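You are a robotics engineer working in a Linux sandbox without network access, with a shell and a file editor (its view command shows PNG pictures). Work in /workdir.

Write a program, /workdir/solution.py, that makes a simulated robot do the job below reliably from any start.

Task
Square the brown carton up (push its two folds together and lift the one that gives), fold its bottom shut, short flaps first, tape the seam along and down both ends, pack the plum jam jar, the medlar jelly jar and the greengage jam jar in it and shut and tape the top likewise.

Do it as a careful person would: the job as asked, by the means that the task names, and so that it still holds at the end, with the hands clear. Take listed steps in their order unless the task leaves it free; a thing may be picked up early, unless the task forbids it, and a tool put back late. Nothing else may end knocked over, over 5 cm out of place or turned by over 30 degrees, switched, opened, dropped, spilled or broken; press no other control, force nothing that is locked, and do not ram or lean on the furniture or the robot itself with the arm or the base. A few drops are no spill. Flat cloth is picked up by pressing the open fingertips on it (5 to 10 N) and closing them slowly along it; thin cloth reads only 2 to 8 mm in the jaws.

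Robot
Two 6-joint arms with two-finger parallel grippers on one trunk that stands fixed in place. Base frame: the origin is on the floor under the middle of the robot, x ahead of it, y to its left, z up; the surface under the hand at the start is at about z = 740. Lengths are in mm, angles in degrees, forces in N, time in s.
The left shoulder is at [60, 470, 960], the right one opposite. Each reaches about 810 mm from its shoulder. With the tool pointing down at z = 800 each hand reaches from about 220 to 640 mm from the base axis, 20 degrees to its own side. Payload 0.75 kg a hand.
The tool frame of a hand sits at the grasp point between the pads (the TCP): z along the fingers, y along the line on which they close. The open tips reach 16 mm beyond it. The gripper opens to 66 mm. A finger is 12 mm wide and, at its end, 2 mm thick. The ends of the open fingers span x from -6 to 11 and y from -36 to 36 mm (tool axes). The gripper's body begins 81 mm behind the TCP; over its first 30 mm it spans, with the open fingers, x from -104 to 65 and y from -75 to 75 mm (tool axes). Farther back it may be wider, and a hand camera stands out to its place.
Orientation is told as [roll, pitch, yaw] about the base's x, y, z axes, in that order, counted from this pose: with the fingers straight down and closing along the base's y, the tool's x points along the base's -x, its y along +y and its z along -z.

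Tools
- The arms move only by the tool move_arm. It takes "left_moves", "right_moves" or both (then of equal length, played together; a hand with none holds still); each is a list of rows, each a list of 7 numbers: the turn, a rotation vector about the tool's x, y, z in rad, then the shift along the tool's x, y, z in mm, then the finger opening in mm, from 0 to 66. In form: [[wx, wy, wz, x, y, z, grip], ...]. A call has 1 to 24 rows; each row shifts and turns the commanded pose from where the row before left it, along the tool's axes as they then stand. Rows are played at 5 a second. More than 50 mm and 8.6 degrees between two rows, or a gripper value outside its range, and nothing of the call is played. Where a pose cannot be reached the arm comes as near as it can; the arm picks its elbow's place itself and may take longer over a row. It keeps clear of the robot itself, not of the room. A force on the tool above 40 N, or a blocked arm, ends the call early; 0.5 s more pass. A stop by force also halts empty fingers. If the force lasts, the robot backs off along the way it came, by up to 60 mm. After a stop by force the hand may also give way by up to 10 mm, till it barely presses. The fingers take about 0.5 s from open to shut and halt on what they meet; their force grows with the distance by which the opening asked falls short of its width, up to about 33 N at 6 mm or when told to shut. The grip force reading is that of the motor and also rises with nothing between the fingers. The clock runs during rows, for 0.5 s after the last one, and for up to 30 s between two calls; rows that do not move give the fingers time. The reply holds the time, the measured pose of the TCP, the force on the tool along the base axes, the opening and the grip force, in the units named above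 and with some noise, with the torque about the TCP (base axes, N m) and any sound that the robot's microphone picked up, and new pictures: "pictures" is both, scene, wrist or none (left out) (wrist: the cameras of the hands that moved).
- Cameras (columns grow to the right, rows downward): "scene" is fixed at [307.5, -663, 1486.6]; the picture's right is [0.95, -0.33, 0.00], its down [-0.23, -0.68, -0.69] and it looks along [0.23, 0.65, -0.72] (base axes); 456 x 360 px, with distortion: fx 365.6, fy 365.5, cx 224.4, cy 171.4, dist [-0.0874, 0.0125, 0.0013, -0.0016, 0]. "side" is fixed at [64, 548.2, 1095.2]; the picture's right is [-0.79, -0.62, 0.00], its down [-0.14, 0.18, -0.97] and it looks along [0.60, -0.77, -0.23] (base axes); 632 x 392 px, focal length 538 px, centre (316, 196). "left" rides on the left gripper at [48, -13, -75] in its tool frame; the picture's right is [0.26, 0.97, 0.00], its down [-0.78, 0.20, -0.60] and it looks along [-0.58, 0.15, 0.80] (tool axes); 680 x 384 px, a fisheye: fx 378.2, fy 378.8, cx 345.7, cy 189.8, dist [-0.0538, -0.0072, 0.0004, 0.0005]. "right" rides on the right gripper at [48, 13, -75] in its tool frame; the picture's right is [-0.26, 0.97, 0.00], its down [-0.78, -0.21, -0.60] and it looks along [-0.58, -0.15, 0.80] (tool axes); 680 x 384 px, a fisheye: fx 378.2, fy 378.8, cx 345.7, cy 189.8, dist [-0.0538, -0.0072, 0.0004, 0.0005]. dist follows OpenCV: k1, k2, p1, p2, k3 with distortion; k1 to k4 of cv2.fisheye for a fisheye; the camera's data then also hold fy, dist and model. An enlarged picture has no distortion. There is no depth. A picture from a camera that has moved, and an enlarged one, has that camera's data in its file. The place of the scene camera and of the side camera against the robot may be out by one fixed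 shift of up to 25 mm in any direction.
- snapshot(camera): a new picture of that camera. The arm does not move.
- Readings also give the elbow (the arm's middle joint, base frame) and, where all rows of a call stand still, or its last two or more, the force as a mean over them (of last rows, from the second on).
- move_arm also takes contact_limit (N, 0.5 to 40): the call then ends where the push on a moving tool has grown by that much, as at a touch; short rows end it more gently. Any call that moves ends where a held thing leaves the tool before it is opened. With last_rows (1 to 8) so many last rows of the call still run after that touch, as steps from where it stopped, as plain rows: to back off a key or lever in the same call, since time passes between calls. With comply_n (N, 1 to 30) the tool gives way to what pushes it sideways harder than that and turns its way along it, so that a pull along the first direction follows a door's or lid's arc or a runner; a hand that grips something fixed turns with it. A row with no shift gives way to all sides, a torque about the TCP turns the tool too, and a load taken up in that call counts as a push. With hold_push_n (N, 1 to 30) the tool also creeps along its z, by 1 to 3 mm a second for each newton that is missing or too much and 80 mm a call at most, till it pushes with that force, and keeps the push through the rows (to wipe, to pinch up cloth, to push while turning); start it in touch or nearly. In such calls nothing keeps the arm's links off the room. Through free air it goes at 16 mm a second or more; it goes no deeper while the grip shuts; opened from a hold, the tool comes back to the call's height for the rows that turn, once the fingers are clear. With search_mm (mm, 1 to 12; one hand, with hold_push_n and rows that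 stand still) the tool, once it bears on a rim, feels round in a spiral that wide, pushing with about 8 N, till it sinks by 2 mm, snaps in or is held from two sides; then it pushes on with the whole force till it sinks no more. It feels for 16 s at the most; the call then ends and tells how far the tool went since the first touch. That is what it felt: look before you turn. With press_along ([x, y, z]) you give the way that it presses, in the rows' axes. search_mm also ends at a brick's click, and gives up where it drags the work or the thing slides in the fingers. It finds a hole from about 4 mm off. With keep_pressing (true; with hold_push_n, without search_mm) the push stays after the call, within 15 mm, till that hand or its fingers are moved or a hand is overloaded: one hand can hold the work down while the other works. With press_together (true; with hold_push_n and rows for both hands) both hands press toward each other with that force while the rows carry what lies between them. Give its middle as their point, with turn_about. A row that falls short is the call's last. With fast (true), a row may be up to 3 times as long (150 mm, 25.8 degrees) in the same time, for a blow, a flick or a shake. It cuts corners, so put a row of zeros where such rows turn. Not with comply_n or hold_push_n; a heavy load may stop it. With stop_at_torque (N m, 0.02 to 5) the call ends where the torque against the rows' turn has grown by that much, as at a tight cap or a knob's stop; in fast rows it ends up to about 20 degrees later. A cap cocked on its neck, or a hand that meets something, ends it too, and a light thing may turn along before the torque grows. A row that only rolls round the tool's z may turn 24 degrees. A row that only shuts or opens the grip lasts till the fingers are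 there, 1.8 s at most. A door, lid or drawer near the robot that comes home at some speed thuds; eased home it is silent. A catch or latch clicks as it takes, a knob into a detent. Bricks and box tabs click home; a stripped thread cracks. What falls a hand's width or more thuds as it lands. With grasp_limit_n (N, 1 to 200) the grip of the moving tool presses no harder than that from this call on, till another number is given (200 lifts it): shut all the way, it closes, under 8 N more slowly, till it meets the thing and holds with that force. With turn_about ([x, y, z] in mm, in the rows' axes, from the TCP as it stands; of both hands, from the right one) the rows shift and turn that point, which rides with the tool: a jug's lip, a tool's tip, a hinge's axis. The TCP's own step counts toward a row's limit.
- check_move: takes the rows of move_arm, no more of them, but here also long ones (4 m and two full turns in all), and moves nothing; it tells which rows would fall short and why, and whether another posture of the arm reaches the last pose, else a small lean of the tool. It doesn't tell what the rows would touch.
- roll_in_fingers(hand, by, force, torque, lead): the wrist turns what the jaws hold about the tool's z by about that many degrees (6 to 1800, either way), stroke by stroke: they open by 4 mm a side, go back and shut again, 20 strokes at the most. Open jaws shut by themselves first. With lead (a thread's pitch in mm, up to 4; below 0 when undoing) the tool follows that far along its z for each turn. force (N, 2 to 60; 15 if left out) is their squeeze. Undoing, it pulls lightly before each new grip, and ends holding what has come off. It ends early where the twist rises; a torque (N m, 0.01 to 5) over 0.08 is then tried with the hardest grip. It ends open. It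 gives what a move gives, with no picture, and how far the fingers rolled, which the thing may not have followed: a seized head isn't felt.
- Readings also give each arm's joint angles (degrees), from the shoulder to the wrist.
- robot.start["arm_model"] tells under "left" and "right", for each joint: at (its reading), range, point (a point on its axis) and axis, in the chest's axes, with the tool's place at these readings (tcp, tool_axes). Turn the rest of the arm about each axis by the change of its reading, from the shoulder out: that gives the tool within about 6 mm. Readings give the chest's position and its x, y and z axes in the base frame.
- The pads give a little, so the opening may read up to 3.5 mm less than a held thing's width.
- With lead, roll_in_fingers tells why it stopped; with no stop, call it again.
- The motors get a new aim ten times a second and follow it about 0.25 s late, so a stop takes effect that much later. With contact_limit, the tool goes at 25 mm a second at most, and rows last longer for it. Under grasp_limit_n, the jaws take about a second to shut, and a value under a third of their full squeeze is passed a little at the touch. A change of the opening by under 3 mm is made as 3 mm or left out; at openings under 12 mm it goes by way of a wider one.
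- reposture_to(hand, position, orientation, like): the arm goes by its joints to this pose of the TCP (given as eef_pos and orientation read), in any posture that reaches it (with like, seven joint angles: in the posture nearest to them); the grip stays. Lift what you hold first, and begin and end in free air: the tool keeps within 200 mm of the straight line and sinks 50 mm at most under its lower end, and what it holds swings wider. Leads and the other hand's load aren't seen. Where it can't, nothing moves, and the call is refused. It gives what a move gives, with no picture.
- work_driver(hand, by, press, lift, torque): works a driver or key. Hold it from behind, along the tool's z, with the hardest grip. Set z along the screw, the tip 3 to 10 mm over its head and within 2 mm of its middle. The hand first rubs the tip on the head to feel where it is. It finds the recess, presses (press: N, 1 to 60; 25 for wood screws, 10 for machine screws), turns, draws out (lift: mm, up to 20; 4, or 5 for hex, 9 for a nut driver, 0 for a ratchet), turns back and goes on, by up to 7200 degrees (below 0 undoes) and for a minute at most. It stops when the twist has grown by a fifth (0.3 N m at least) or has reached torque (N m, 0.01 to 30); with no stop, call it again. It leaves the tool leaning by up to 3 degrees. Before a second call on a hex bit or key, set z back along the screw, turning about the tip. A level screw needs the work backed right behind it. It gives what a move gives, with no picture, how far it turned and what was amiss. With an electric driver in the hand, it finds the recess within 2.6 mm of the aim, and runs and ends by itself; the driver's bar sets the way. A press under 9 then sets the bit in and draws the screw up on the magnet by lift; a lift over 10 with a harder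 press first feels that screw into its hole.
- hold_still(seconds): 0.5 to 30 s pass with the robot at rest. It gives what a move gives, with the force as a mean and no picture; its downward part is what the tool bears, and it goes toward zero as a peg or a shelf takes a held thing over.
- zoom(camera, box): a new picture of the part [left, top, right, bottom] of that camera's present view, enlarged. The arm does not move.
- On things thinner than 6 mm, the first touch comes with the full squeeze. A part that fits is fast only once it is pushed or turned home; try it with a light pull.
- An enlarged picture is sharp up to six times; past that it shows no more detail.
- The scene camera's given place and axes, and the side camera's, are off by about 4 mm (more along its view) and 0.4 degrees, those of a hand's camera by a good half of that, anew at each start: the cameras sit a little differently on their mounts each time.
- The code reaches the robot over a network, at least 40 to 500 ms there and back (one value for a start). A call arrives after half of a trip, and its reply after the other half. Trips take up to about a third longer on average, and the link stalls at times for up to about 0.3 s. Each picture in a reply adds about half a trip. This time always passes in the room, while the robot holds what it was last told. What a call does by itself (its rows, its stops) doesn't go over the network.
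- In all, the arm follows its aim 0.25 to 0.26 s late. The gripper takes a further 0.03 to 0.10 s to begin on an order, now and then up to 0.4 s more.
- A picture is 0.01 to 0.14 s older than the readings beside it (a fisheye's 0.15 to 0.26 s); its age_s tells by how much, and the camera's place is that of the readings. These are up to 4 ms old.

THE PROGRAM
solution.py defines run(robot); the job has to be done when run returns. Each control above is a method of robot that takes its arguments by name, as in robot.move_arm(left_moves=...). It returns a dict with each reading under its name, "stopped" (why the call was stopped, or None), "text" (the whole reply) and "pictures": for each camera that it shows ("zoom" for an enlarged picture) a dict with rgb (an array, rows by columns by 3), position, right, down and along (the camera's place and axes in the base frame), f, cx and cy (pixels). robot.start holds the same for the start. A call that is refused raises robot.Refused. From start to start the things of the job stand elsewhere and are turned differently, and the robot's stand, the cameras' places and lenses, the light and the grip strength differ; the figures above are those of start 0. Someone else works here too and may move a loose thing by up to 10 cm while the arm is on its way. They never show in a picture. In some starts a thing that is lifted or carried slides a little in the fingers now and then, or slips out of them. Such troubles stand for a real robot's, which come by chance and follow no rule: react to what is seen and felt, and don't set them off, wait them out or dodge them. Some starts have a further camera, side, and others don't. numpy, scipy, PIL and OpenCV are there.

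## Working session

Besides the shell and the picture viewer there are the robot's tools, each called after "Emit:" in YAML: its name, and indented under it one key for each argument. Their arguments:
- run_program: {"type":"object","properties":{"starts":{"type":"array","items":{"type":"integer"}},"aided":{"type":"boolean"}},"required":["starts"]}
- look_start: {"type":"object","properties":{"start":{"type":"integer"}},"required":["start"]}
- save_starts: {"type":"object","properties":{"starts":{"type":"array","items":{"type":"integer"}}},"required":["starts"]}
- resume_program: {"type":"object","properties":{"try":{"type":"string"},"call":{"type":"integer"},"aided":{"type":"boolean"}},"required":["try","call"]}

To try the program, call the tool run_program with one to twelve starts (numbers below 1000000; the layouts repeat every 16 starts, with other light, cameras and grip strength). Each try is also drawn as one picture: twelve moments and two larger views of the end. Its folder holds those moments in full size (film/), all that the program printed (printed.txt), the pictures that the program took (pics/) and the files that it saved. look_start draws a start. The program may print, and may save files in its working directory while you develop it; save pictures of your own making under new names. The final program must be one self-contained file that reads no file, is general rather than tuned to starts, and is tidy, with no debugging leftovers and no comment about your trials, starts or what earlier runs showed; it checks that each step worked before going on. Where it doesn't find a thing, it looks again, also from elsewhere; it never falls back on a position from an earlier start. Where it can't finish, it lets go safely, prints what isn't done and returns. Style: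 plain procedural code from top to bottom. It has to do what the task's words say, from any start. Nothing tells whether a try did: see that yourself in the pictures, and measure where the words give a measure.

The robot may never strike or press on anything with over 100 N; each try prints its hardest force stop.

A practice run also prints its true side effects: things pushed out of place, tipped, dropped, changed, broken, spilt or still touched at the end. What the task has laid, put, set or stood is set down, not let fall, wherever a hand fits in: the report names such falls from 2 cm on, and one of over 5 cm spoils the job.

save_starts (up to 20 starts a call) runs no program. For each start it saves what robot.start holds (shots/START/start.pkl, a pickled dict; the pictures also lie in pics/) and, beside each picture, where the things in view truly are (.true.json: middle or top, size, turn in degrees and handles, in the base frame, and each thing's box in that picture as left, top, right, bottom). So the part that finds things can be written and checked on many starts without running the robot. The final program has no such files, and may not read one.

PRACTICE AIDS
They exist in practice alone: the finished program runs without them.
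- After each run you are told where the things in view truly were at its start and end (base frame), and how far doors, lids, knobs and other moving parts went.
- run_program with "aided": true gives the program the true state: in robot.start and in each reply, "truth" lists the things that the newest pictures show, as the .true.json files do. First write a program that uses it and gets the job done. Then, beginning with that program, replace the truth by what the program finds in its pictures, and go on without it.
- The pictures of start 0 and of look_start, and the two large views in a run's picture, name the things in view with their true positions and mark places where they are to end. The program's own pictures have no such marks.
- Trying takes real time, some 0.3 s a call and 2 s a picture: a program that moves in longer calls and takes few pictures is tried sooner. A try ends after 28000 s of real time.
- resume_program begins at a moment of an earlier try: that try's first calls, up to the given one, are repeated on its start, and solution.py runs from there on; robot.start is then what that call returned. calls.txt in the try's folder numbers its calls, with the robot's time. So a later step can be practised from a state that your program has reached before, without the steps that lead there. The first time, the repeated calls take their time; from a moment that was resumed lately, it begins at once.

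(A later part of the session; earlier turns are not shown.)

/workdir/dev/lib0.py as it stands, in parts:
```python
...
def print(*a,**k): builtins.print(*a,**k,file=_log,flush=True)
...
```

```bash
cd /workdir; cat dev/lib0.py; cat dev/fake.py; cat dev/e17.py; cat dev/last.sh dev/show.sh
```

```text
import numpy as np, pickle, json, cv2
from PIL import Image
from scipy.spatial.transform import Rotation as Rot
np.set_printoptions(precision=1,suppress=True,linewidth=200)
R0=np.diag([-1.,1.,-1.])
A=lambda *a: np.array(a,float)
def unit(v): v=np.asarray(v,float); return v/np.linalg.norm(v)
def rv(v): return Rot.from_rotvec(v).as_matrix()
def rot(ax,deg): return rv(unit(ax)*np.radians(deg))
def logR(R): return Rot.from_matrix(R).as_rotvec()
def rpy(r,p,y): return Rot.from_euler('xyz',[r,p,y],degrees=True).as_matrix()@R0
def frame(z,y):
    z=unit(z); y=unit(np.asarray(y,float)-z*np.dot(y,z)); return np.column_stack([np.cross(y,z),y,z])
def pose(r,h):
    return np.array(r[h+'_eef_pos'],float), rpy(*r[h+'_orientation'])
class S: pass
def init(robot):
    S.robot=robot; S.r=robot.start; S.n=0
    S.cmd={h:pose(S.r,h) for h in('left','right')}
    S.grip={h:float(np.clip(S.r[h+'_gripper_width'],0,66)) for h in('left','right')}
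    S.truth={}
    note(S.r)
def note(r):
    if 'time_s' in r: S.r=r
    for t in r.get('truth') or []: S.truth[t['name']]=t
    return r
def rows_to(p0,R0_,p1,R1,n,g0,g1):
    w=logR(R0_.T@R1)/n; out=[]; R=R0_
    for i in range(n):
        out.append(list(w)+list(R.T@(p1-p0)/n)+[g1]); R=R@rv(w)
    return out
def path(moves,step=30,turn=6,**kw):
    """moves: list of dict hand->(p,R,grip) waypoints"""
    hands=sorted({h for m in moves for h in m})
    rows={h:[] for h in hands}; track={h:[] for h in hands}
    cur={h:S.cmd[h] for h in hands}; g=dict(S.grip)
    for m in moves:
        n=1; tg={}
        for h in hands:
            t=m.get(h,(None,None,None)); t=tuple(t)+(None,)*(3-len(t))
            p=cur[h][0] if t[0] is None else np.asarray(t[0],float); R=cur[h][1] if t[1] is None else t[1]
            if t[2] is not None: g[h]=t[2]
            tg[h]=(p,R)
            n=max(n,int(np.ceil(np.linalg.norm(p-cur[h][0])/step-1e-6)),int(np.ceil(np.degrees(np.linalg.norm(logR(cur[h][1].T@R)))/turn-1e-6)))
        for h in hands:
            rows[h]+=rows_to(*cur[h],*tg[h],n,g[h],g[h]); cur[h]=tg[h]
    N=len(rows[hands[0]])
    for i in range(0,N,24):
        r=note(S.robot.move_arm(**{h+'_moves':[[float(x) for x in q] for q in rows[h][i:i+24]] for h in hands},**kw))
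        if 'out of reach' in r['text']:
            print('SHORT',[l[:150] for l in r['text'].split('\n') if 'out of reach' in l])
            for h in hands: S.cmd[h]=pose(r,h); S.grip[h]=g[h]
            return r
        if r['stopped']:
            'as was asked' in r['stopped'] or print('STOPPED',r['stopped'][:110])
            for h in hands: S.cmd[h]=pose(r,h); S.grip[h]=g[h]
            if 'as was asked' not in r['stopped']:
                for h in S.cmd: S.cmd[h]=pose(r,h)
            return r
    for h in hands: S.cmd[h]=cur[h]; S.grip[h]=g[h]
    return r
def go(h,p=None,R=None,g=None,**kw): return path([{h:(p,R,g)}],**kw)
def rep(h,tag=''):
    p,R=pose(S.r,h); c,Rc=S.cmd[h]
    print(f"{tag} t={S.r['time_s']} {h} p={p} err={p-c} rerr={np.degrees(logR(R@Rc.T))} F={np.array(S.r[h+'_ft_force'])} w={S.r[h+'_gripper_width']} q={np.array(S.r[h+'_joint angles'])}")
def snap(cam,name=None):
    r=note(S.robot.snapshot(camera=cam)); p=r['pictures'][cam]
    if name: Image.fromarray(p['rgb']).save(name+'.png'); pickle.dump((p,{k:v for k,v in S.r.items() if k!='pictures'},dict(S.truth)),open(name+'.pkl','wb'))
    return p
def zoom(cam,box,name=None):
    r=note(S.robot.zoom(camera=cam,box=[int(b) for b in box])); p=r['pictures']['zoom']
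    if name: Image.fromarray(p['rgb']).save(name+'.png'); pickle.dump((p,{k:v for k,v in S.r.items() if k!='pictures'},dict(S.truth)),open(name+'.pkl','wb'))
    return p
def project(c,P):
    P=np.atleast_2d(P)-c['position']; X=np.stack([P@c['right'],P@c['down'],P@c['along']],-1)
    fx=c['f']; fy=c.get('fy',fx); m=c.get('model')
    if m=='fisheye':
        r=np.hypot(X[:,0],X[:,1])+1e-9; th=np.arctan2(r,X[:,2]); k=c['dist']; t2=th*th
        d=th*(1+t2*(k[0]+t2*(k[1]+t2*(k[2]+t2*k[3])))); x=X[:,0]/r*d; y=X[:,1]/r*d
    else:
        x=X[:,0]/X[:,2]; y=X[:,1]/X[:,2]
        if m=='radial':
            k1,k2,p1,p2,k3=c['dist']; r2=x*x+y*y; s=1+r2*(k1+r2*(k2+r2*k3))
            x,y=x*s+2*p1*x*y+p2*(r2+2*x*x), y*s+p1*(r2+2*y*y)+2*p2*x*y
    return np.stack([fx*x+c['cx'],fy*y+c['cy']],-1)
def zoom_at(cam,P,rad,name):
    c=S.robot.start['pictures'][cam] if cam in S.robot.start.get('pictures',{}) and cam in('scene','side') else S.cams[cam]
    u=project(c,P)[0]; d=np.linalg.norm(np.asarray(P)-c['position']); k=c['f']*rad/d; H,W=c['rgb'].shape[:2]
    return zoom(cam,[max(0,u[0]-k*W/H),max(0,u[1]-k),min(W,u[0]+k*W/H),min(H,u[1]+k)],name)
SH={'left':A(60,470,960),'right':A(60,-470,960)}; SG={'left':-1,'right':1}
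LO=A(-175,-104,2,-175,-105,-175); HI=A(175,70,178,175,126,175)
RT=np.array([[0,0,1.],[0,1,0],[-1,0,0]])
L1=np.hypot(300,60); OF=np.degrees(np.arctan2(60,300)); L2=300.; L3=199.8
def Rx(d): c,s=np.cos(np.radians(d)),np.sin(np.radians(d)); return np.array([[1,0,0],[0,c,-s],[0,s,c]])
def Ry(d): c,s=np.cos(np.radians(d)),np.sin(np.radians(d)); return np.array([[c,0,s],[0,1,0],[-s,0,c]])
def Rz(d): c,s=np.cos(np.radians(d)),np.sin(np.radians(d)); return np.array([[c,-s,0],[s,c,0],[0,0,1]])
def joints(r,h): return np.array(r[h+'_joint angles'],float)[[0,1,3,4,5,6]]
def fk(h,q,full=False):
    s=SG[h]; R=Rz(s*q[0]); e=SH[h]+R@Ry(q[1])@A(60,0,300)
    R=R@Ry(q[1]+q[2]-90); w=e+R[:,0]*L2
    R=R@Rx(s*q[3])@Ry(q[4])@Rx(s*q[5]); p=w+R[:,0]*L3
    return (p,R@RT,e,w) if full else (p,R@RT)
def ik(h,p,R,near=None):
    """returns q, margin(deg; <0 infeasible)"""
    s=SG[h]; w=p-R[:,2]*L3-SH[h]; q1=np.degrees(np.arctan2(w[1],w[0])); r=np.hypot(w[0],w[1]); d=np.linalg.norm(w)
    over=max(0,d-(L1+L2-1)); d=min(d,L1+L2-1)
    a=np.degrees(np.arccos((L1*L1+d*d-L2*L2)/(2*L1*d))); b=np.degrees(np.arccos((L1*L1+L2*L2-d*d)/(2*L1*L2)))
    q2=np.degrees(np.arctan2(r,w[2]))-a-OF; q3=180-b+OF
    M=(Rz(q1)@Ry(q2+q3-90)).T@R@RT.T
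    best=None
    for sg in(1,-1):
        q5=sg*np.degrees(np.arccos(np.clip(M[0,0],-1,1)))
        q4=np.degrees(np.arctan2(sg*M[1,0],-sg*M[2,0])); q6=np.degrees(np.arctan2(sg*M[0,1],sg*M[0,2]))
        q=A(s*q1,q2,q3,s*q4,q5,s*q6); m=min(np.min(q-LO),np.min(HI-q),q3-OF-8)-over
        c=-m if near is None else np.abs(q-near).max()
        if near is None: c=abs(q4)
        if best is None or c<best[0]: best=(c,q,m)
    return best[1],best[2]
CAM={'right':(A(48,13,-75),unit([-0.58,-0.15,0.80])),'left':(A(48,-13,-75),unit([-0.58,0.15,0.80]))}
def look_pose(h,target,direction,dist):
    d=unit(direction); cam,al=CAM[h]; best=None
    b=unit(np.cross(al,[1,0,0])); T=np.column_stack([al,b,np.cross(al,b)])
    b2=unit(np.cross(d,[.31,.2,.1])); W=np.column_stack([d,b2,np.cross(d,b2)])
    for a in range(0,360,10):
        R=rot(d,a)@W@T.T; p=target-d*dist-R@cam; q,m=ik(h,p,R)
        sc=min(m,15)-0.02*np.abs(q-joints(S.r,h)).sum()-max(0,830-p[2])
        if best is None or sc>best[0]: best=(sc,p,R,q,m)
    return best[1:]
def jgo(h,q,g=None,**kw):
    q0=ik(h,*S.cmd[h],near=joints(S.r,h))[0]; n=int(np.abs(q-q0).max()/4)+1
    return path([{h:fk(h,q0+(q-q0)*(i+1)/n)+(g,)} for i in range(n)],step=45,turn=8,**kw)
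TIP=A(2.5,0,16)
def tip(h,pt,R,g=None,off=TIP): return (np.asarray(pt,float)-R@off,R,g)
def angles():
    T=S.truth; o=''
    for k in ['left wall','right wall','back wall']+[a+' '+b+' flap' for b in('bottom','top') for a in('left','right','front','back')]:
        t=T.get('brown carton '+k); o+=' %s=%s'%(''.join(w[0] for w in k.split()[:2]),'?' if t is None else int(t['now']))
    c=T.get('brown carton',{}); i=T.get('brown carton inside',{})
    return o+' c=%s yaw=%s tilt=%s in=%s'%(c.get('centre'),c.get('yaw'),c.get('tilt'),i.get('top'))
def obs(tag,cam='scene',hs=('left','right')):
    S.truth={}; snap(cam,'%02d_%s'%(S.n,tag)); S.n+=1
    print(tag,'t',S.r['time_s'],angles())
    for h in hs: print('    ',h[0],'err',pose(S.r,h)[0]-S.cmd[h][0],'F',np.array(S.r[h+'_ft_force']),'w',S.r[h+'_gripper_width'])
Z=A(0,0,1)
def check(h,p,R):
    q,m=ik(h,p,R,near=joints(S.r,h))
    if m<1: print('UNREACH',h,p,q,m)
    return q
import builtins
_log=open('log.txt','w')
def print(*a,**k): builtins.print(*a,**k,file=_log,flush=True)
def lowest(R,g):
    pts=np.array([[x,y*(g/2+2),16] for x in(-6,11) for y in(-1,1)]); return (pts@R.T)[:,2].min()
def touch(h,d,dist,lim=4,step=3):
    r=go(h,S.cmd[h][0]+unit(d)*dist,step=step,contact_limit=lim); p,R=pose(r,h)
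    print('touch',h,p,'low %.1f'%(p[2]+lowest(R,S.grip[h])),'F',r[h+'_ft_force'],r['stopped'] is not None)
    return p
def down(h,z=740):
    for i in range(4):
        p,R=S.cmd[h]; low=p[2]+lowest(R,S.grip[h])
        go(h,p-Z*(low-z+10),step=3,contact_limit=5); p,R=pose(S.r,h); low=p[2]+lowest(R,S.grip[h])
        if low<z+3: break
    print('down',h,i,'low %.1f'%low); return low
_obs=obs
def o1(tag,cam='side'):
    S.truth={}; snap(cam,'%02d_%s'%(S.n,tag)); S.n+=1; T=S.truth; c=T.get('brown carton',{})
    w=[T['brown carton '+k+' wall']['now'] for k in('left','right','back') if 'brown carton '+k+' wall' in T]
    print(tag,w[:1],c.get('centre'),c.get('yaw'),c.get('tilt'),*[(h[0],np.round(pose(S.r,h)[0]-S.cmd[h][0]).tolist(),np.round(S.r[h+'_ft_force']).tolist()) for h in('left','right')])
def flat_truth():
    S.truth={}; snap('side'); 
    if 'brown carton' not in S.truth: snap('scene')
    t=S.truth['brown carton']; yaw=t['yaw']; eL=Rz(yaw)[:,0]; c=A(*t['centre'][:2],740)
    return c-100*eL,eL,Rz(yaw)[:,1],yaw
def drag_flat(mid,yaw1):
    FL,eL,eT,yaw=flat_truth(); R=frame(-Z,-eT); p=FL+240*eL
    go('right',*tip('right',p+60*Z,R,66)); go('right',*tip('right',p+30*Z,R),step=10); down('right',752); go('right',S.cmd['right'][0]-4*Z)
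    go('right',A(*(A(*mid,0)+70*Rz(yaw1)[:,0])[:2],S.cmd['right'][0][2])-A(1,1,0)*(Rz(yaw1-yaw)@R@TIP),Rz(yaw1-yaw)@R,step=8,turn=2)
    go('right',S.cmd['right'][0]+50*Z)
from scipy.optimize import least_squares
def walls(al):
    """name -> (inner face centre, along, outward, half length, hinge height) in carton frame"""
    d=A(np.cos(np.radians(al)),0,np.sin(np.radians(al))); n=A(d[2],0,-d[0]); X=A(1,0,0)
    return {'front':(-70*d,X,-Z,100,48),'back':(70*d,X,Z,100,48),'left':(-100*X,d,-n,70,44.5),'right':(100*X,d,n,70,44.5)}
def parts(al,fl):
    out={}; Y=A(0,1,0)
    for k,(c,a,n,hl,hh) in walls(al).items():
        m=c+1.75*n; out['brown carton' if k=='front' else 'brown carton %s wall'%k]=(m,a*hl,Y*hh,n,None)
        for e,s in(('top',1),('bottom',-1)):
            t=np.radians(fl.get((k,e),0)); d=s*Y*np.cos(t)-n*np.sin(t); pv=m+s*hh*Y
            out['brown carton %s %s flap'%(k,e)]=(pv+35.3*d,a*(hl-5),d*35.3,n*np.cos(t)+s*Y*np.sin(t),pv)
    return out
def fit_truth(T):
    al=getattr(S,'al',2); fl=getattr(S,'fl',{})
    for n,t in T.items():
        w=n.split()
        if n.endswith('wall'): al=180-t['now'] if 'back' in n else t['now']
        if n.endswith('flap'): fl[(w[2],w[3])]=t['now']
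    P=parts(al,fl); a=[];b=[]
    for n,t in T.items():
        if n in P:
            a.append(P[n][0]); b.append(t['centre'])
            if P[n][4] is not None: a.append(P[n][4]); b.append(t['pivot'])
    if 'brown carton inside' in T:
        d=walls(al)['front'][0]; a.append(d+A(0,-42,70)); b.append(T['brown carton inside']['top'])
    a=np.array(a); b=np.array(b); R=Rot.align_vectors(b-b.mean(0),a-a.mean(0))[0].as_matrix()
    S.al=al; S.fl=fl; S.C=b.mean(0)-R@a.mean(0); S.R=R
    return S.C,R,al
def state(tag,cams=('side',),hs=True):
    S.truth={}
    for c in cams: snap(c,'%02d_%s'%(S.n,tag)); S.n+=1
    C,R,al=fit_truth(S.truth)
    fs=' '.join('%s%s=%d'%(k[0][0],k[1][0],v) for k,v in S.fl.items() if abs(v)>1.5)
    print(tag,'al',al,'C',np.round(C),'eL',np.round(R[:,0]*100),'eT',np.round(R[:,1]*100),fs,*([(h[0],np.round(pose(S.r,h)[0]-S.cmd[h][0]).tolist(),np.round(S.r[h+'_ft_force']).tolist()) for h in('left','right')] if hs else []))
    return C,R,al
def tippos(h):
    p,R=pose(S.r,h); return p+R@TIP
def both(L,R,**kw): return path([{'left':L,'right':R}],**kw)
def turn_box(C,ax,half,deg,C1,dims,tilt=55,g=56,sq=11,a0=None,ax1=None):
    """ax: horizontal unit vector toward left hand; dims: corner list (along, up) in the turning plane"""
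    a0=-deg/2 if a0 is None else a0; side=np.cross(ax,Z); ax1=ax if ax1 is None else ax1
    yaw=np.degrees(np.arctan2(np.cross(ax,ax1)[2],ax@ax1))
    def poses(c,a,gap,f=0):
        m={}; W=Rz(yaw*f)
        for h,s in(('left',1),('right',-1)):
            R=W@rot(ax,a0+a)@frame(-s*ax*np.sin(np.radians(tilt))-Z*np.cos(np.radians(tilt)),s*side)
            m[h]=tip(h,c+s*W@ax*(half+gap),R,g)
        return m
    for h in('left','right'):
        m,sg=branch(h,[poses(C+z*Z,0,50*z/130)[h] for z in(130,60)]+[poses(C+(C1-C)*f+40*Z*np.sin(f*np.pi),deg*f,0,f)[h] for f in np.linspace(0,1,15)]+[poses(C1+150*Z,deg,60,1)[h]]); print(h,m,sg)
        P=poses(C+130*Z,0,50)[h]; repost(h,P[0],P[1],sg,g)
    path([poses(C,0,30)],step=20); path([poses(C,0,5)],step=8); path([poses(C,0,-sq)],step=4); state('grip')
    mv=[]
    for f in np.linspace(0,1,int(abs(deg)/6)+1):
        low=max(-(rot(ax,deg*f)@(side*u+Z*w))[2] for u,w in dims); c=C+(C1-C)*f; c[2]=740+low+22
        mv.append(poses(c,deg*f,-sq,f))
    path(mv,step=10); state('turned')
    path([poses(C1-2*Z,deg,-sq,1)],step=4); state('down')
    path([poses(C1-2*Z,deg,5,1)],step=4); path([poses(C1,deg,40,1)],step=12); path([poses(C1+150*Z,deg,60,1)]); state('free')

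def ikb(h,p,R,sg):
    s=SG[h]; w=p-R[:,2]*L3-SH[h]; q1=np.degrees(np.arctan2(w[1],w[0])); r=np.hypot(w[0],w[1]); d=np.linalg.norm(w)
    over=max(0,d-(L1+L2-1)); d=min(d,L1+L2-1)
    a=np.degrees(np.arccos((L1*L1+d*d-L2*L2)/(2*L1*d))); b=np.degrees(np.arccos((L1*L1+L2*L2-d*d)/(2*L1*L2)))
    q2=np.degrees(np.arctan2(r,w[2]))-a-OF; q3=180-b+OF
    M=(Rz(q1)@Ry(q2+q3-90)).T@R@RT.T
    q5=sg*np.degrees(np.arccos(np.clip(M[0,0],-1,1)))
    q4=np.degrees(np.arctan2(sg*M[1,0],-sg*M[2,0])); q6=np.degrees(np.arctan2(sg*M[0,1],sg*M[0,2]))
    q=A(s*q1,q2,q3,s*q4,q5,s*q6)
    return q,min(np.min(q-LO),np.min(HI-q),q3-OF-8,abs(q5)+2)-over
def branch(h,ps):
    """best wrist branch for a dense list of poses: (margin, sign)"""
    out=[]
    for sg in(1,-1):
        Q=[ikb(h,p[0],p[1],sg) for p in ps]; m=min(x[1] for x in Q); q=np.array([x[0] for x in Q])
        if len(q)>1 and np.abs(np.diff(q,axis=0)).max()>120: m=-50
        out.append((round(min(m,15)+(.5 if sg*joints(S.r,h)[4]>0 else 0),1),sg))
    return max(out)
def repost(h,p,R,sg,g=None):
    q,m=ikb(h,p,R,sg); q0=joints(S.r,h)
    if q0[4]*sg>0: return jgo2(h,q,g)
    o=Rot.from_matrix(R@R0).as_euler('xyz',degrees=True)
    r=note(S.robot.reposture_to(hand=h,position=[float(x) for x in p],orientation=[float(x) for x in o],like=[float(x) for x in np.insert(q,2,0)])); S.cmd[h]=(p,R)
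    if g is not None: go(h,g=g)
def jgo2(h,q,g=None,**kw):
    q0=ikb(h,*S.cmd[h],np.sign(q[4]))[0]; n=int(np.abs(q-q0).max()/4)+1
    return path([{h:fk(h,q0+(q-q0)*(i+1)/n)+(g,)} for i in range(n)],step=45,turn=8,**kw)
def hinge(C,R,al,k,e):
    m,a,d,n,pv=parts(al,{})['brown carton %s %s flap'%(k,e)]
    return C+R@pv,R@unit(d),R@n
def onflap(H,ang,rad,off=1.75):
    pv,up,out=H; t=np.radians(ang); return pv+rad*(up*np.cos(t)-out*np.sin(t))+off*(out*np.cos(t)+up*np.sin(t))
def tilted(out,t,s=1):
    z=-out*np.sin(np.radians(t))-Z*np.cos(np.radians(t)); return frame(z,s*np.cross(Z,out))
def best_of(h,cands):
    b=max((branch(h,ps)+(i,) for i,ps in enumerate(cands))); print(h,'best',b); return b[1],b[2]
BODY=np.array([(0,y,-88,24) for y in(-55,-20,20,55)]+[(-87,-8,-117,27),(-87,8,-117,27),(-45,0,-112,20),(0,0,-130,36),(0,0,-170,34),(0,0,-200,36)],float)
FING=np.array([(0,1,13,3),(0,4,2,6),(8,8,-14,8),(-8,8,-14,8),(15,12,-32,10),(-15,12,-32,10),(16,15,-54,13),(-16,15,-54,13)],float)
def spheres(h,q,g):
    p,R,e,w=fk(h,q,True); f=FING+A(0,g/2,0,0); y=-13*(h=='left')+13*(h=='right')
    T=np.vstack([f,f*A(1,-1,1,1),BODY,[(54,y,-78,14),(35,y,-82,9)]]); T[:,:3]=T[:,:3]@R.T+p
    arm=[list(w+(e-w)*t)+[32] for t in np.linspace(.12,1,7)]+[list(e+(SH[h]-e)*t)+[36] for t in(.2,.4,.6)]
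    return np.vstack([T,arm])
def boxdist(Sp,c,R,half):
    d=np.abs((Sp[:,:3]-c)@R)-half
    return np.linalg.norm(np.maximum(d,0),axis=1)+np.minimum(d.max(1),0)-Sp[:,3]
DECK=(A(-110,0,800),np.eye(3),A(300,700,33))
def PF(h,H,ang,t=40,off=2,rad=52,along=0,out=None):
    out=H[2] if out is None else out
    Rt=tilted(out,t,1)
    if Rt[:,0]@out>0: Rt=Rt@Rz(180)
    return tip(h,onflap(H,ang,rad,off)+np.cross(H[1],H[2])*along,Rt,0,A(0,0,16))
def settle(tg,n=3,tol=1.5,lim=25):
    """tg: hand->(p,R,..). Moves the commands until the readings stand at the targets."""
    for i in range(n):
        e={h:t[0]-pose(S.r,h)[0] for h,t in tg.items()}
        if max(np.abs(v).max() for v in e.values())<tol: break
        path([{h:(t[0]+np.clip(S.cmd[h][0]+e[h]-t[0],-lim,lim),t[1]) for h,t in tg.items()}],step=10)
    return {h:S.cmd[h][0]-t[0] for h,t in tg.items()}
def shifted(m,o): return {h:(t[0]+o[h],)+tuple(t[1:]) for h,t in m.items()}
"""dry run: python3 dev/fake.py state.pkl  (kinematics only; truth stays as saved)"""
import sys,os,pickle,builtins
st=os.path.abspath(sys.argv[1]); src=open('/workdir/solution.py').read(); os.makedirs('/tmp/fk',exist_ok=True); os.chdir('/tmp/fk')
G={}; exec(compile(src,'solution.py','exec'),G); globals().update({k:G[k] for k in('np','Rot','R0','fk','ikb','pose','rv','rpy','joints','spheres','boxdist','DECK')})
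c,r0,T=pickle.load(open(st,'rb'))
class Fake:
    Refused=Exception
    def __init__(s):
        s.q={h:joints(r0,h) for h in('left','right')}; s.g={h:r0[h+'_gripper_width'] for h in s.q}; s.cmd={h:fk(h,s.q[h]) for h in s.q}; s.n=0; s.start=s.reply()
    def reply(s,text=''):
        r=dict(r0,text=text,stopped=None,truth=list(T.values()),pictures={k:c for k in('scene','side','left','right','zoom')})
        for h in s.q:
            p,R=fk(h,s.q[h]); r[h+'_eef_pos']=p; r[h+'_orientation']=Rot.from_matrix(R@R0).as_euler('xyz',degrees=True); r[h+'_joint angles']=np.insert(s.q[h],2,0); r[h+'_gripper_width']=s.g[h]
        return r
    def warn(s,w):
        f=sys._getframe()
        while f and f.f_code.co_name!='run': f=f.f_back
        builtins.print('call',s.n,'line',src.split('\n')[f.f_lineno-1].strip()[:50],w)
    def check(s,worst):
        Sp={h:spheres(h,s.q[h],s.g[h]) for h in s.q}
        for h in s.q:
            for k,v in(('deck',boxdist(Sp[h],*DECK).min()-8),('table',(Sp[h][16:,2]-Sp[h][16:,3]).min()-743)):
                if v<worst.get((h,k),0): worst[(h,k)]=round(v)
        a,b=Sp.values(); v=(np.linalg.norm(a[:,None,:3]-b[None,:,:3],axis=2)-a[:,None,3]-b[None,:,3]).min()-8
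        if v<worst.get('arms',0): worst['arms']=round(v)
    def move_arm(s,left_moves=None,right_moves=None,**kw):
        s.n+=1; worst={}; M={h:m for h,m in(('left',left_moves),('right',right_moves)) if m}
        for i in range(len(next(iter(M.values())))):
            for h,m in M.items():
                p,R=s.cmd[h]; row=np.array(m[i]); p=p+R@row[3:6]; R=R@rv(row[:3]); s.cmd[h]=(p,R); q,mg=ikb(h,p,R,np.sign(s.q[h][4]))
                if np.abs(q-s.q[h]).max()>60: worst[(h,'jump')]=np.round(q).tolist()
                if mg<2: worst[(h,'limit')]=np.round(q).tolist()
                s.q[h]=q; s.g[h]=row[6]
            s.check(worst)
        if worst: s.warn(worst)
        return s.reply()
    def reposture_to(s,hand,position,orientation,like):
        s.n+=1; worst={}; q0=s.q[hand]; q1,m=ikb(hand,np.array(position),rpy(*orientation),np.sign(like[5]))
        for t in np.linspace(0,1,20): s.q[hand]=q0+(q1-q0)*t; s.check(worst)
        if m<2: worst['limit']=q1
        s.cmd[hand]=fk(hand,q1)
        if worst: s.warn(worst)
        return s.reply()
    def snapshot(s,**k): return s.reply()
    zoom=hold_still=snapshot
G['run'](Fake()); builtins.print(''.join(l for l in open('log.txt') if 'best' in l))
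def run(robot):
    init(robot); LOG=[]; rng=np.random.default_rng(2); pickle.dump(S.r,open('start.pkl','wb'))
    def mv(qs,rate=4):
        q0={h:ikb(h,*S.cmd[h],1)[0] for h in qs}; n=int(max(np.abs(qs[h]-q0[h]).max() for h in qs)/rate)+1
        path([{h:fk(h,q0[h]+(qs[h]-q0[h])*(i+1)/n)+(66,) for h in qs} for i in range(n)],step=49,turn=8.4)
        for h in qs: LOG.append((h,q0[h],qs[h],pose(S.r,h),np.array(S.r[h+'_ft_force']),n))
    for k,(x,y,z,r,p) in enumerate([(300,130,1060,0,12),(330,330,1040,0,15)]):
        mv({h:ikb(h,A(x,-SG[h]*y,z),rpy(SG[h]*r,p,0),1)[0] for h in SH}); robot.hold_still(seconds=.5)
        for c in('left','right'): snap(c,'s_%s_%d'%(c,k))
    home={h:A(25,-15,80,0,95,25) for h in SH}; mv(home); snap('scene','s_scene')
    t=S.truth['brown carton']; C=A(*t['centre'][:2],750)+70*Rz(t['yaw'])[:,0]
    for h in SH:
        cam,al_=CAM[h]; b=unit(np.cross(al_,[1,0,0])); T=np.column_stack([al_,b,np.cross(al_,b)]); Q=[]
        for az in range(0,360,30):
          for el in(45,60,80):
            for ro in range(0,360,30):
                d=-Rz(az)@Ry(-el)@A(1,0,0); b2=unit(np.cross(d,Z)); Rt=rot(d,ro)@np.column_stack([d,b2,np.cross(d,b2)])@T.T
                p=C-d*380-Rt@cam; q,m=ikb(h,p,Rt,1)
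                if m<12 or q[4]<25 or abs(q[3])>110: continue
                Sp=spheres(h,q,66)
                if (Sp[:,2]-Sp[:,3]).min()>900 and Sp[:,0].max()<470 and Sp[:,0].min()>60 and (p-Rt[:,2]*0+Rt@cam)[0]>200 and (-SG[h]*Sp[:,1]).min()>-170: Q.append(q)
        Q=np.array(Q); w=A(2,2,2,1.5,1.5,.6); sel=[int(np.argmin(np.abs(Q-home[h]).sum(1)))]
        while len(sel)<8: sel.append(int(np.argmax(np.min([np.linalg.norm((Q-Q[i])*w,axis=1) for i in sel],0))))
        print(h,len(Q)); cur=home[h]
        for n in range(8):
            i=min(sel,key=lambda i:np.abs(Q[i]-cur).max()); sel.remove(i); cur=Q[i]; mv({h:cur},6); snap(h,'c_%s_%02d'%(h,n))
        mv({h:home[h]},6)
    if C[1]>-100:
      for i in range(16):
        while True:
            q=rng.uniform([0,-25,50,-100,25,-120],[35,40,130,100,110,120]); ok=True
            for t in np.linspace(0,1,8):
                Sp=spheres('left',ikb('left',*S.cmd['left'],1)[0]*(1-t)+q*t,66); ok&=(Sp[:,2]-Sp[:,3]).min()>870 and Sp[:,1].min()>130 and Sp[:,0].max()<560 and Sp[:,0].min()>40
            if ok: break
        mv({h:q for h in SH})
        for s in(3,1): q=q+rng.uniform(-s,s,6); mv({h:q for h in SH})
        if i%4==0:
            note(robot.hold_still(seconds=2))
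            for h in SH: LOG.append((h,q,q,pose(S.r,h),np.array(S.r[h+'_ft_force']),0))
      t0=S.r['time_s']; repost_=robot.reposture_to(hand='left',position=list(S.r['left_eef_pos']),orientation=list(S.r['left_orientation']),like=list(S.r['left_joint angles'])); print(repost_['time_s']-t0,repost_['text'][:400],S.r['left_eef_pos'])
    pickle.dump(LOG,open('servo.pkl','wb'))
cd /workdir/runs/$(ls /workdir/runs | sort -n | tail -1)
. /workdir/dev/last.sh; pwd; cat log.txt | sed 's/\.0\b//g; s/[][(),'"'"']//g; s/\. / /g; s/  */ /g' | cut -c1-${1:-170}
```

```bash
cd /workdir; cat dev/e2.py dev/e4.py dev/e8.py dev/e10.py dev/e11.py dev/e15.py; cat dev/ortho.py
```

```text
def run(robot):
    init(robot)
    drag_flat((340,-70),-90)
    FL,eL,eT,yaw=flat_truth(); CR=FL+200*eL
    def Rt(s,t): return frame(s*eL*np.sin(np.radians(t))-Z*np.cos(np.radians(t)),s*eT)
    RL=Rt(1,51); RR=Rt(-1,41)
    RL=RL@Rz(90) if ik('left',FL+20*Z,RL@Rz(90))[1]>ik('left',FL+20*Z,RL@Rz(-90))[1] else RL@Rz(-90)
    pl=FL-14*eL; pr=CR+168*eL
    path([{'left':tip('left',pl+120*Z,RL,0),'right':tip('right',pr+80*Z,RR,50)}])
    path([{'left':tip('left',pl+25*Z,RL),'right':tip('right',pr+25*Z,RR)}],step=10)
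    down('left'); down('right'); go('left',S.cmd['left'][0]-3*Z); rep('left'); rep('right')
    go('right',S.cmd['right'][0]-55*eL-1*Z,step=4)
    path([{'right':(S.cmd['right'][0]-20*eL+20*Z,),'left':(S.cmd['left'][0]+6*eL,)}],step=4); o1('touch')
    go('right',S.cmd['right'][0]+30*Z,step=3); o1('lift')
    pl=pose(S.r,'left'); FL=pl[0]+pl[1]@TIP; FL[2]=740; CR=FL+200*eL; print(FL)
    prev=15
    for a in (25,40,60,80,90,100):
        mv=[]
        for b in np.arange(prev+5,a+1,5):
            f=CR+140*(eL*np.cos(np.radians(b))+Z*np.sin(np.radians(b)))-(8+25*max(0,1-b/50))*eL+14*Z-14*Z*min(1,b/80)
            mv.append({'right':tip('right',f,RR)})
        path(mv,step=6); prev=a; o1('a%d'%a)
    go('right',S.cmd['right'][0]+40*eL,step=5); o1('rel')
    go('right',S.cmd['right'][0]+50*eL-15*Z,step=5); o1('rel')
    note(robot.hold_still(seconds=10)); o1('rel10')
def run(robot):
    init(robot)
    C,R,al=state('s',('scene','side'))
    eL=unit(R[:,0]*A(1,1,0)); FR=C+R@(walls(al)['front'][0]+A(100,0,0)); FR[2]=743
    t=tippos('right'); v=t-FR; rad=np.hypot(v@eL,v[2]); b0=np.degrees(np.arctan2(v[2],v@eL)); off=v-eL*(v@eL)-Z*v[2]
    print(rad,b0)
    RR=S.cmd['right'][1]
    def arc(b,r): return FR+off+r*(eL*np.cos(np.radians(b))+Z*np.sin(np.radians(b)))
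    path([{'right':tip('right',arc(b0+b,rad-b*.3),RR)} for b in(5,10,15)],step=6); state('b15')
    go('left',S.cmd['left'][0]-30*eL+6*Z,step=5); state('l30')
    go('left',S.cmd['left'][0]-60*eL+120*Z,step=15); state('lfar')
    for b in (25,35,45):
        path([{'right':tip('right',arc(b0+c,rad-6),RR)} for c in(b-5,b)],step=6); state('b%d'%b)
    path([{'right':tip('right',arc(b0+c,rad-3),RR)} for c in range(40,-30,-5)],step=8); state('back')
    go('right',S.cmd['right'][0]+60*eL,step=8); state('rel')
def run(robot):
    init(robot)
    C,R,al=state('s',('scene','side'))
    eL,eT=unit(R[:,0]*A(1,1,0)),unit(R[:,1]*A(1,1,0))
    go('left',A(300,330,1050)); go('right',S.cmd['right'][0]+120*Z)
    c=robot.start['pictures']['side'] if 'side' in robot.start.get('pictures',{}) else None
    for i,yaw in enumerate((0,90)):
        G=A(330,-170,1010); d=(G-c['position']); a=np.degrees(np.arctan2(d[1],d[0]))
        zt=unit(-Z+unit(d)*unit(d)[2]); Rg=frame(zt,Rz(a-90+yaw)[:,0])
        m,sg=branch('right',[(G,Rg)]); repost('right',G,Rg,sg,66 if yaw==0 else 10); go('right'); zoom_at('side',G+90*Z,170,'grip%d'%i)
    P=C+101.75*eL-92*eT+5*Z; z=unit(eT*np.cos(np.radians(42))-Z*np.sin(np.radians(42)))
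    best=[]; C1=A(370,-20,858)
    def way(a): return C+(C1-C)*a/90*A(1,1,0)+Z*(15+a*.5+35*np.sin(np.radians(2*a))),rot(-eL,a)
    for s in(-1,):
        R1=frame(z,s*eL); ps=[(P-120*z,R1),(P,R1)]+[(way(a)[0]+way(a)[1]@(P-C),way(a)[1]@R1) for a in range(0,91,10)]
        best.append(branch('right',ps)+(s,))
    print(best); m,sg,s=max(best); R1=frame(z,s*eL)
    repost('right',P-120*z+40*Z,R1,sg,30); go('right',P-60*z,step=15); rep('right'); snap('right','r0')
    go('right',P,step=10); go('right',g=0); go('right'); rep('right'); state('grip',('scene',))
    for a0 in(0,30,60):
        path([{'right':(way(a)[0]+way(a)[1]@(P-C),way(a)[1]@R1)} for a in range(a0,a0+31,5)],step=10); state('a%d'%(a0+30),('scene','side'))
    go('right',S.cmd['right'][0]+40*Z,step=10); state('air',('scene','side'))
    go('right',S.cmd['right'][0]-55*Z,step=5); state('down',('scene','side'))
    rep('right')
def run(robot):
    init(robot)
    p,R=S.cmd['right']; go('right',p-4*Z,g=30); go('right'); go('right',p-R[:,2]*45+20*Z,step=15)
    C,R,al=state('s',('scene','side'))
    H={h:hinge(C,R,al,h,'bottom') for h in('left','right')}; sn={}
    def P(h,a,t=38,off=0,rad=52,s=None):
        Rt=tilted(H[h][2],t)@Rz(90*(s or sn[h]))
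        return tip(h,onflap(H[h],a,rad,off)-Rt[:,0]*8,Rt,0,A(0,0,16))
    for h in H:
        sg,i=best_of(h,[[(P(h,0,off=40,s=s)[0]+100*Z,P(h,0,s=s)[1]),P(h,0,s=s),P(h,135,s=s)] for s in(1,-1)]); sn[h]=(1,-1)[i]
        p=P(h,0,off=40); repost(h,p[0]+100*Z,p[1],sg,0)
    path([{h:P(h,0,off=25) for h in H}]); path([{h:P(h,a,off=-4) for h in H} for a in range(0,91,10)],step=6); state('f90')
    path([{h:P(h,a,30,off=-4,rad=46) for h in H} for a in(100,110,120)],step=5); state('f120')
    path([{h:P(h,a,26,off=-4,rad=44) for h in H} for a in(130,140)],step=5); state('f140')
    note(robot.hold_still(seconds=20)); state('held')
    path([{h:P(h,a,30,rad=44) for h in H} for a in range(120,19,-20)],step=8); state('rel')
    path([{h:(S.cmd[h][0]+H[h][2]*100+80*Z,) for h in H}])
    note(robot.hold_still(seconds=10)); C,R,al=state('wait',('scene','side'))
def run(robot):
    init(robot)
    C,R,al=state('s',('scene','side'))
    H=hinge(C,R,al,'front','bottom'); P=onflap(H,0,56,0); yaw=np.degrees(np.arctan2(np.cross(H[2],A(0,-1,0))[2],-H[2][1])); C1=A(380,-20,C[2])
    def way(f,R1,dz): return (C+(C1-C)*f+Rz(yaw*f)@(P-C)+dz*Z,Rz(yaw*f)@R1)
    Rs=[frame(-Z,s*H[2]) for s in(1,-1)]
    sg,i=best_of('right',[[way(0,r,70)]+[way(f,r,0) for f in(0,.5,1)]+[way(1,r,70)] for r in Rs]); R1=Rs[i]
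    repost('right',*way(0,R1,70),sg,36); go('right',*way(0,R1,0),step=15); go('right',g=0); go('right')
    path([{'right':way(f,R1,8)} for f in np.linspace(0,1,16)]); go('right',*way(1,R1,-3),step=4); go('right',g=36); go('right',*way(1,R1,60))
    go('right',S.cmd['right'][0]+A(0,-100,0))
    C,R,al=state('yawed',('scene','side'))
    H={h:hinge(C,R,al,k,'bottom') for h,k in(('left','back'),('right','front'))}; sn={}
    def P(h,a,t=45,off=0,rad=52,s=None):
        Rt=tilted(H[h][2],t)@Rz(90*(s or sn[h]))
        return tip(h,onflap(H[h],a,rad,off),Rt,0,A(0,0,16))
    for h in H:
        sg,i=best_of(h,[[(P(h,0,off=40,s=s)[0]+100*Z,P(h,0,s=s)[1]),P(h,0,s=s),P(h,95,s=s)] for s in(1,-1)]); sn[h]=(1,-1)[i]
        p=P(h,0,off=40); repost(h,p[0]+100*Z,p[1],sg,0)
    path([{h:P(h,0,off=25) for h in H}]); path([{h:P(h,a,off=-4) for h in H} for a in range(0,41,10)],step=6); state('f40')
    path([{h:P(h,a,off=-4) for h in H} for a in range(50,91,10)],step=6); state('f90')
    path([{h:P(h,100,off=-4) for h in H}],step=6); note(robot.hold_still(seconds=15)); state('held')
    path([{h:P(h,a) for h in H} for a in range(80,19,-20)],step=8)
    path([{h:(S.cmd[h][0]+H[h][2]*130+80*Z,) for h in H}]); C,R,al=state('rel',('scene','side'))
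def run(robot):
    init(robot)
    p,R=S.cmd['right']; go('right',p-4*Z,g=30); go('right'); go('right',p-R[:,2]*45+20*Z,step=15)
    C,R,al=state('s',('scene','side')); hs=('left','right')
    Hs={h:hinge(C,R,al,h,'bottom') for h in hs}
    L=sorted((hinge(C,R,al,k,'bottom') for k in('front','back')),key=lambda H:H[0][0]); Hl={'left':L[0],'right':L[1]}
    def F(h,s,rho,w,phi,g,tau=55):
        pv,up,out=Hl[h]; os=Hs[h][2]; W=rot(np.cross(out,up),phi)
        Rt=frame(-os*np.sin(np.radians(tau))-Z*np.cos(np.radians(tau)),out)
        if Rt[2,0]>0: Rt=Rt@Rz(180)
        return tip(h,pv+os*(101.75-s)+W@(up*rho+out*w),W@Rt,g,A(0,0,16))
    def arc(h,a,r=52): return F(h,r*np.sin(np.radians(a))-3,r*np.cos(np.radians(a))+5,-14,0,66)
    roll=[(0,50,0),(15,50,1),(30,50,4),(45,48,13),(60,36,25),(75,26,44)]
    for h in hs:
        sg,i=best_of(h,[[F(h,-50,120,-14,0,66),arc(h,0),arc(h,95)]+[F(h,s,r,0,f,6) for f,s,r in roll]]); repost(h,*F(h,-50,120,-14,0,66)[:2],sg,66)
    m={h:F(h,-25,57,-14,0,66) for h in hs}; path([m]); o=settle(m); print(o)
    path([shifted({h:arc(h,a) for h in hs},o) for a in range(0,96,12)],step=6); state('short')
    m={h:arc(h,96) for h in hs}; o=settle(m,2); state('short2'); snap('left','l0'); snap('right','r0')
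    path([shifted({h:F(h,50,0,-14*(1-f),0,66-60*f) for h in hs},o) for f in(.2,.4,.6,.8,1)]); state('fork'); snap('right','r1')
    for f,s,r in roll[1:]:
        path([shifted({h:F(h,s,r,0,f,6) for h in hs},{h:o[h]*(1-f/75) for h in hs})],step=6,turn=4); state('r%d'%f)
    path([{h:F(h,26,44,0,75,14) for h in hs},{h:F(h,-30,50,0,70,14) for h in hs}],step=8); state('rel')
    def P(h,a,off,t=50):
        pv,up,out=Hl[h]; os=Hs[h][2]
        Rt=frame(-os*np.sin(np.radians(t))-Z*np.cos(np.radians(t)),out)
        if Rt[2,0]>0: Rt=Rt@Rz(180)
        return tip(h,onflap(Hl[h],a,50,off)+os*15,Rt,0,A(0,0,16))
    path([{h:F(h,-30,110,0,30,0) for h in hs}]); C,R,al=state('up',('scene','side'))
    L=sorted((hinge(C,R,al,k,'bottom') for k in('front','back')),key=lambda H:H[0][0]); Hl={'left':L[0],'right':L[1]}
    path([{h:(P(h,20,25)[0]+50*Z,P(h,20,25)[1]) for h in hs},{h:P(h,20,25) for h in hs}])
    path([{h:P(h,a,-3) for h in hs} for a in range(30,91,10)],step=6); state('f90')
    path([{h:P(h,90,-10) for h in hs}],step=6); state('f90')
    path([{h:(S.cmd[h][0]+70*Z+20*Hl[h][2],) for h in hs}],step=10); state('rel0')
    path([{h:P(h,90,-10) for h in hs}],step=10); robot.hold_still(seconds=30); state('f90')
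    path([{h:(S.cmd[h][0]+70*Z+20*Hl[h][2],) for h in hs}],step=10); state('rel30')
    path([{h:(S.cmd[h][0]+40*Z+100*Hs[h][2],) for h in hs}]); state('end',('scene','side'))
import sys; sys.path.insert(0,'/workdir/dev')
from lib0 import *
def ortho(c,x0,x1,y0,y1,z,res):
    xs=np.arange(x1,x0,-res); ys=np.arange(y1,y0,-res)
    X,Y=np.meshgrid(xs,ys,indexing='ij'); P=np.stack([X,Y,np.full_like(X,z)],-1).reshape(-1,3)
    u=project(c,P).astype(np.float32); u[(P-c['position'])@c['along']<50]=-9
    return cv2.remap(c['rgb'],u[:,0].reshape(X.shape),u[:,1].reshape(X.shape),cv2.INTER_LINEAR)
def ray(c,uv):
    uv=np.atleast_2d(np.array(uv,float)); K=np.array([[c['f'],0,c['cx']],[0,c.get('fy',c['f']),c['cy']],[0,0,1]])
    if c.get('model')=='fisheye': x=cv2.fisheye.undistortPoints(uv[None],K,np.array(c['dist']))[0]
    else: x=cv2.undistortPoints(uv[:,None],K,np.array(c.get('dist',np.zeros(5))))[:,0]
    return x[:,:1]*c['right']+x[:,1:]*c['down']+c['along']
def onplane(c,uv,z):
    d=ray(c,uv); return c['position']+d*((z-c['position'][2])/d[:,2])[:,None]
```

View /workdir/start0/pics/000_scene.png

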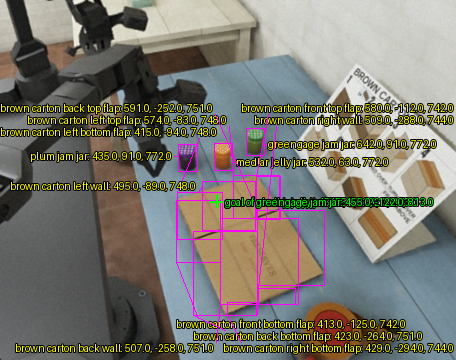

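```bash
cd /workdir; ls runs | tail -5; ls runs/034_start4 | head -60; ls /tmp/*.py; python3 -c "
import pickle
c,r,T=pickle.load(open('runs/034_start4/s_left_0.pkl','rb'))
for k,v in T.items(): print(v)
" | cut -c1-330
```

```text
031_start4
032_start4
033_start4
034_start4
034_start6
c_left_00.pkl
c_left_00.png
c_left_01.pkl
c_left_01.png
c_left_02.pkl
c_left_02.png
c_left_03.pkl
c_left_03.png
c_left_04.pkl
c_left_04.png
c_left_05.pkl
c_left_05.png
c_left_06.pkl
c_left_06.png
c_left_07.pkl
c_left_07.png
c_right_00.pkl
c_right_00.png
c_right_01.pkl
c_right_01.png
c_right_02.pkl
c_right_02.png
c_right_03.pkl
c_right_03.png
c_right_04.pkl
c_right_04.png
c_right_05.pkl
c_right_05.png
c_right_06.pkl
c_right_06.png
c_right_07.pkl
c_right_07.png
calls.txt
film
film.png
log.txt
pics
printed.txt
s_left_0.pkl
s_left_0.png
s_left_1.pkl
s_left_1.png
s_right_0.pkl
s_right_0.png
s_right_1.pkl
s_right_1.png
s_scene.pkl
s_scene.png
servo.pkl
solution.py
start.pkl
/tmp/t1.py
/tmp/t2.py
/tmp/t3.py
/tmp/t4.py
/tmp/t5.py
/tmp/t6.py
/tmp/t7.py
{'name': 'brown carton', 'centre': [395.0, 4.0, 742.0], 'size': [200.0, 96.0, 4.0], 'yaw': -79.0, 'tilt': 0, 'foot_top_z': [740.0, 743.0]}
{'name': 'plum jam jar', 'centre': [576.0, 185.0, 772.0], 'size': [51.0, 51.0, 64.0], 'yaw': -12.0, 'tilt': 0, 'foot_top_z': [740.0, 804.0]}
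{'name': 'brown carton inside', 'top': [353.0, -4.0, 813.0], 'size': [188.0, 128.0], 'yaw': -79.0}
{'name': 'medlar jelly jar', 'centre': [343.0, 278.0, 772.0], 'size': [51.0, 51.0, 64.0], 'yaw': -140.0, 'tilt': 0, 'foot_top_z': [740.0, 804.0]}
{'name': 'greengage jam jar', 'centre': [433.0, 246.0, 772.0], 'size': [51.0, 51.0, 64.0], 'yaw': 154.0, 'tilt': 0, 'foot_top_z': [740.0, 804.0]}
{'name': 'brown carton left bottom flap', 'centre': [310.0, 18.0, 748.0], 'handles': [[288.0, -9.0, 749.0]], 'moves': 'turns', 'axis': [0.19, -0.98, 0.03], 'pivot': [345.0, 25.0, 748.0], 'now': 0.0, 'shut_open': [90.0, 0.0]}
{'name': 'brown carton front bottom flap', 'centre': [312.0, -12.0, 742.0], 'handles': [[279.0, 15.0, 742.0]], 'moves': 'turns', 'axis': [-0.19, 0.98, 0.0], 'pivot': [347.0, -5.0, 742.0], 'now': 0.0, 'shut_open': [90.0, 0.0]}
{'name': 'brown carton left wall', 'centre': [389.0, 33.0, 748.0], 'moves': 'turns', 'axis': [-0.98, -0.19, 0.0], 'pivot': [402.0, -35.0, 749.0], 'now': 2.0, 'shut_open': [90.0, 0.0]}
{'name': 'brown carton back bottom flap', 'centre': [339.0, -149.0, 751.0], 'handles': [[318.0, -186.0, 751.0]], 'moves': 'turns', 'axis': [0.19, -0.98, 0.0], 'pivot': [374.0, -143.0, 751.0], 'now': 0.0, 'shut_open': [90.0, 0.0]}
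{'name': 'brown carton back wall', 'centre': [421.0, -134.0, 751.0], 'moves': 'turns', 'axis': [-0.98, -0.19, 0.0], 'pivot': [440.0, -232.0, 749.0], 'now': 178.0, 'shut_open': [90.0, 0.0]}
{'name': 'brown carton left top flap', 'centre': [467.0, 49.0, 748.0], 'handles': [[494.0, 54.0, 748.0]], 'moves': 'turns', 'axis': [-0.19, 0.98, -0.03], 'pivot': [432.0, 42.0, 748.0], 'now': 0.0, 'shut_open': [90.0, 0.0]}
{'name': 'brown carton front top flap', 'centre': [477.0, 20.0, 742.0], 'handles': [[504.0, 25.0, 742.0]], 'moves': 'turns', 'axis': [0.19, -0.98, 0.0], 'pivot': [442.0, 13.0, 742.0], 'now': 0.0, 'shut_open': [90.0, 0.0]}
{'name': 'brown carton right bottom flap', 'centre': [348.0, -178.0, 744.0], 'handles': [[317.0, -161.0, 743.0]], 'moves': 'turns', 'axis': [-0.19, 0.98, -0.03], 'pivot': [383.0, -171.0, 744.0], 'now': -0.0, 'shut_open': [90.0, 0.0]}
{'name': 'brown carton right wall', 'centre': [427.0, -163.0, 744.0], 'moves': 'turns', 'axis': [-0.98, -0.19, 0.0], 'pivot': [414.0, -94.0, 743.0], 'now': 2.0, 'shut_open': [90.0, 0.0]}
{'name': 'brown carton back top flap', 'centre': [503.0, -118.0, 751.0], 'handles': [[530.0, -113.0, 751.0]], 'moves': 'turns', 'axis': [-0.19, 0.98, 0.0], 'pivot': [468.0, -124.0, 751.0], 'now': 0.0, 'shut_open': [90.0, 0.0]}
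{'name': 'brown carton right top flap', 'centre': [505.0, -148.0, 744.0], 'handles': [[532.0, -143.0, 744.0]], 'moves': 'turns', 'axis': [0.19, -0.98, 0.03], 'pivot': [470.0, -155.0, 744.0], 'now': -0.0, 'shut_open': [90.0, 0.0]}
{'name': 'red tape gun', 'centre': [439.0, -441.0, 769.0], 'size': [307.0, 125.0, 58.0], 'yaw': 10.0, 'tilt': 0, 'foot_top_z': [740.0, 798.0], 'handles': [[350.0, -474.0, 769.0]]}
```

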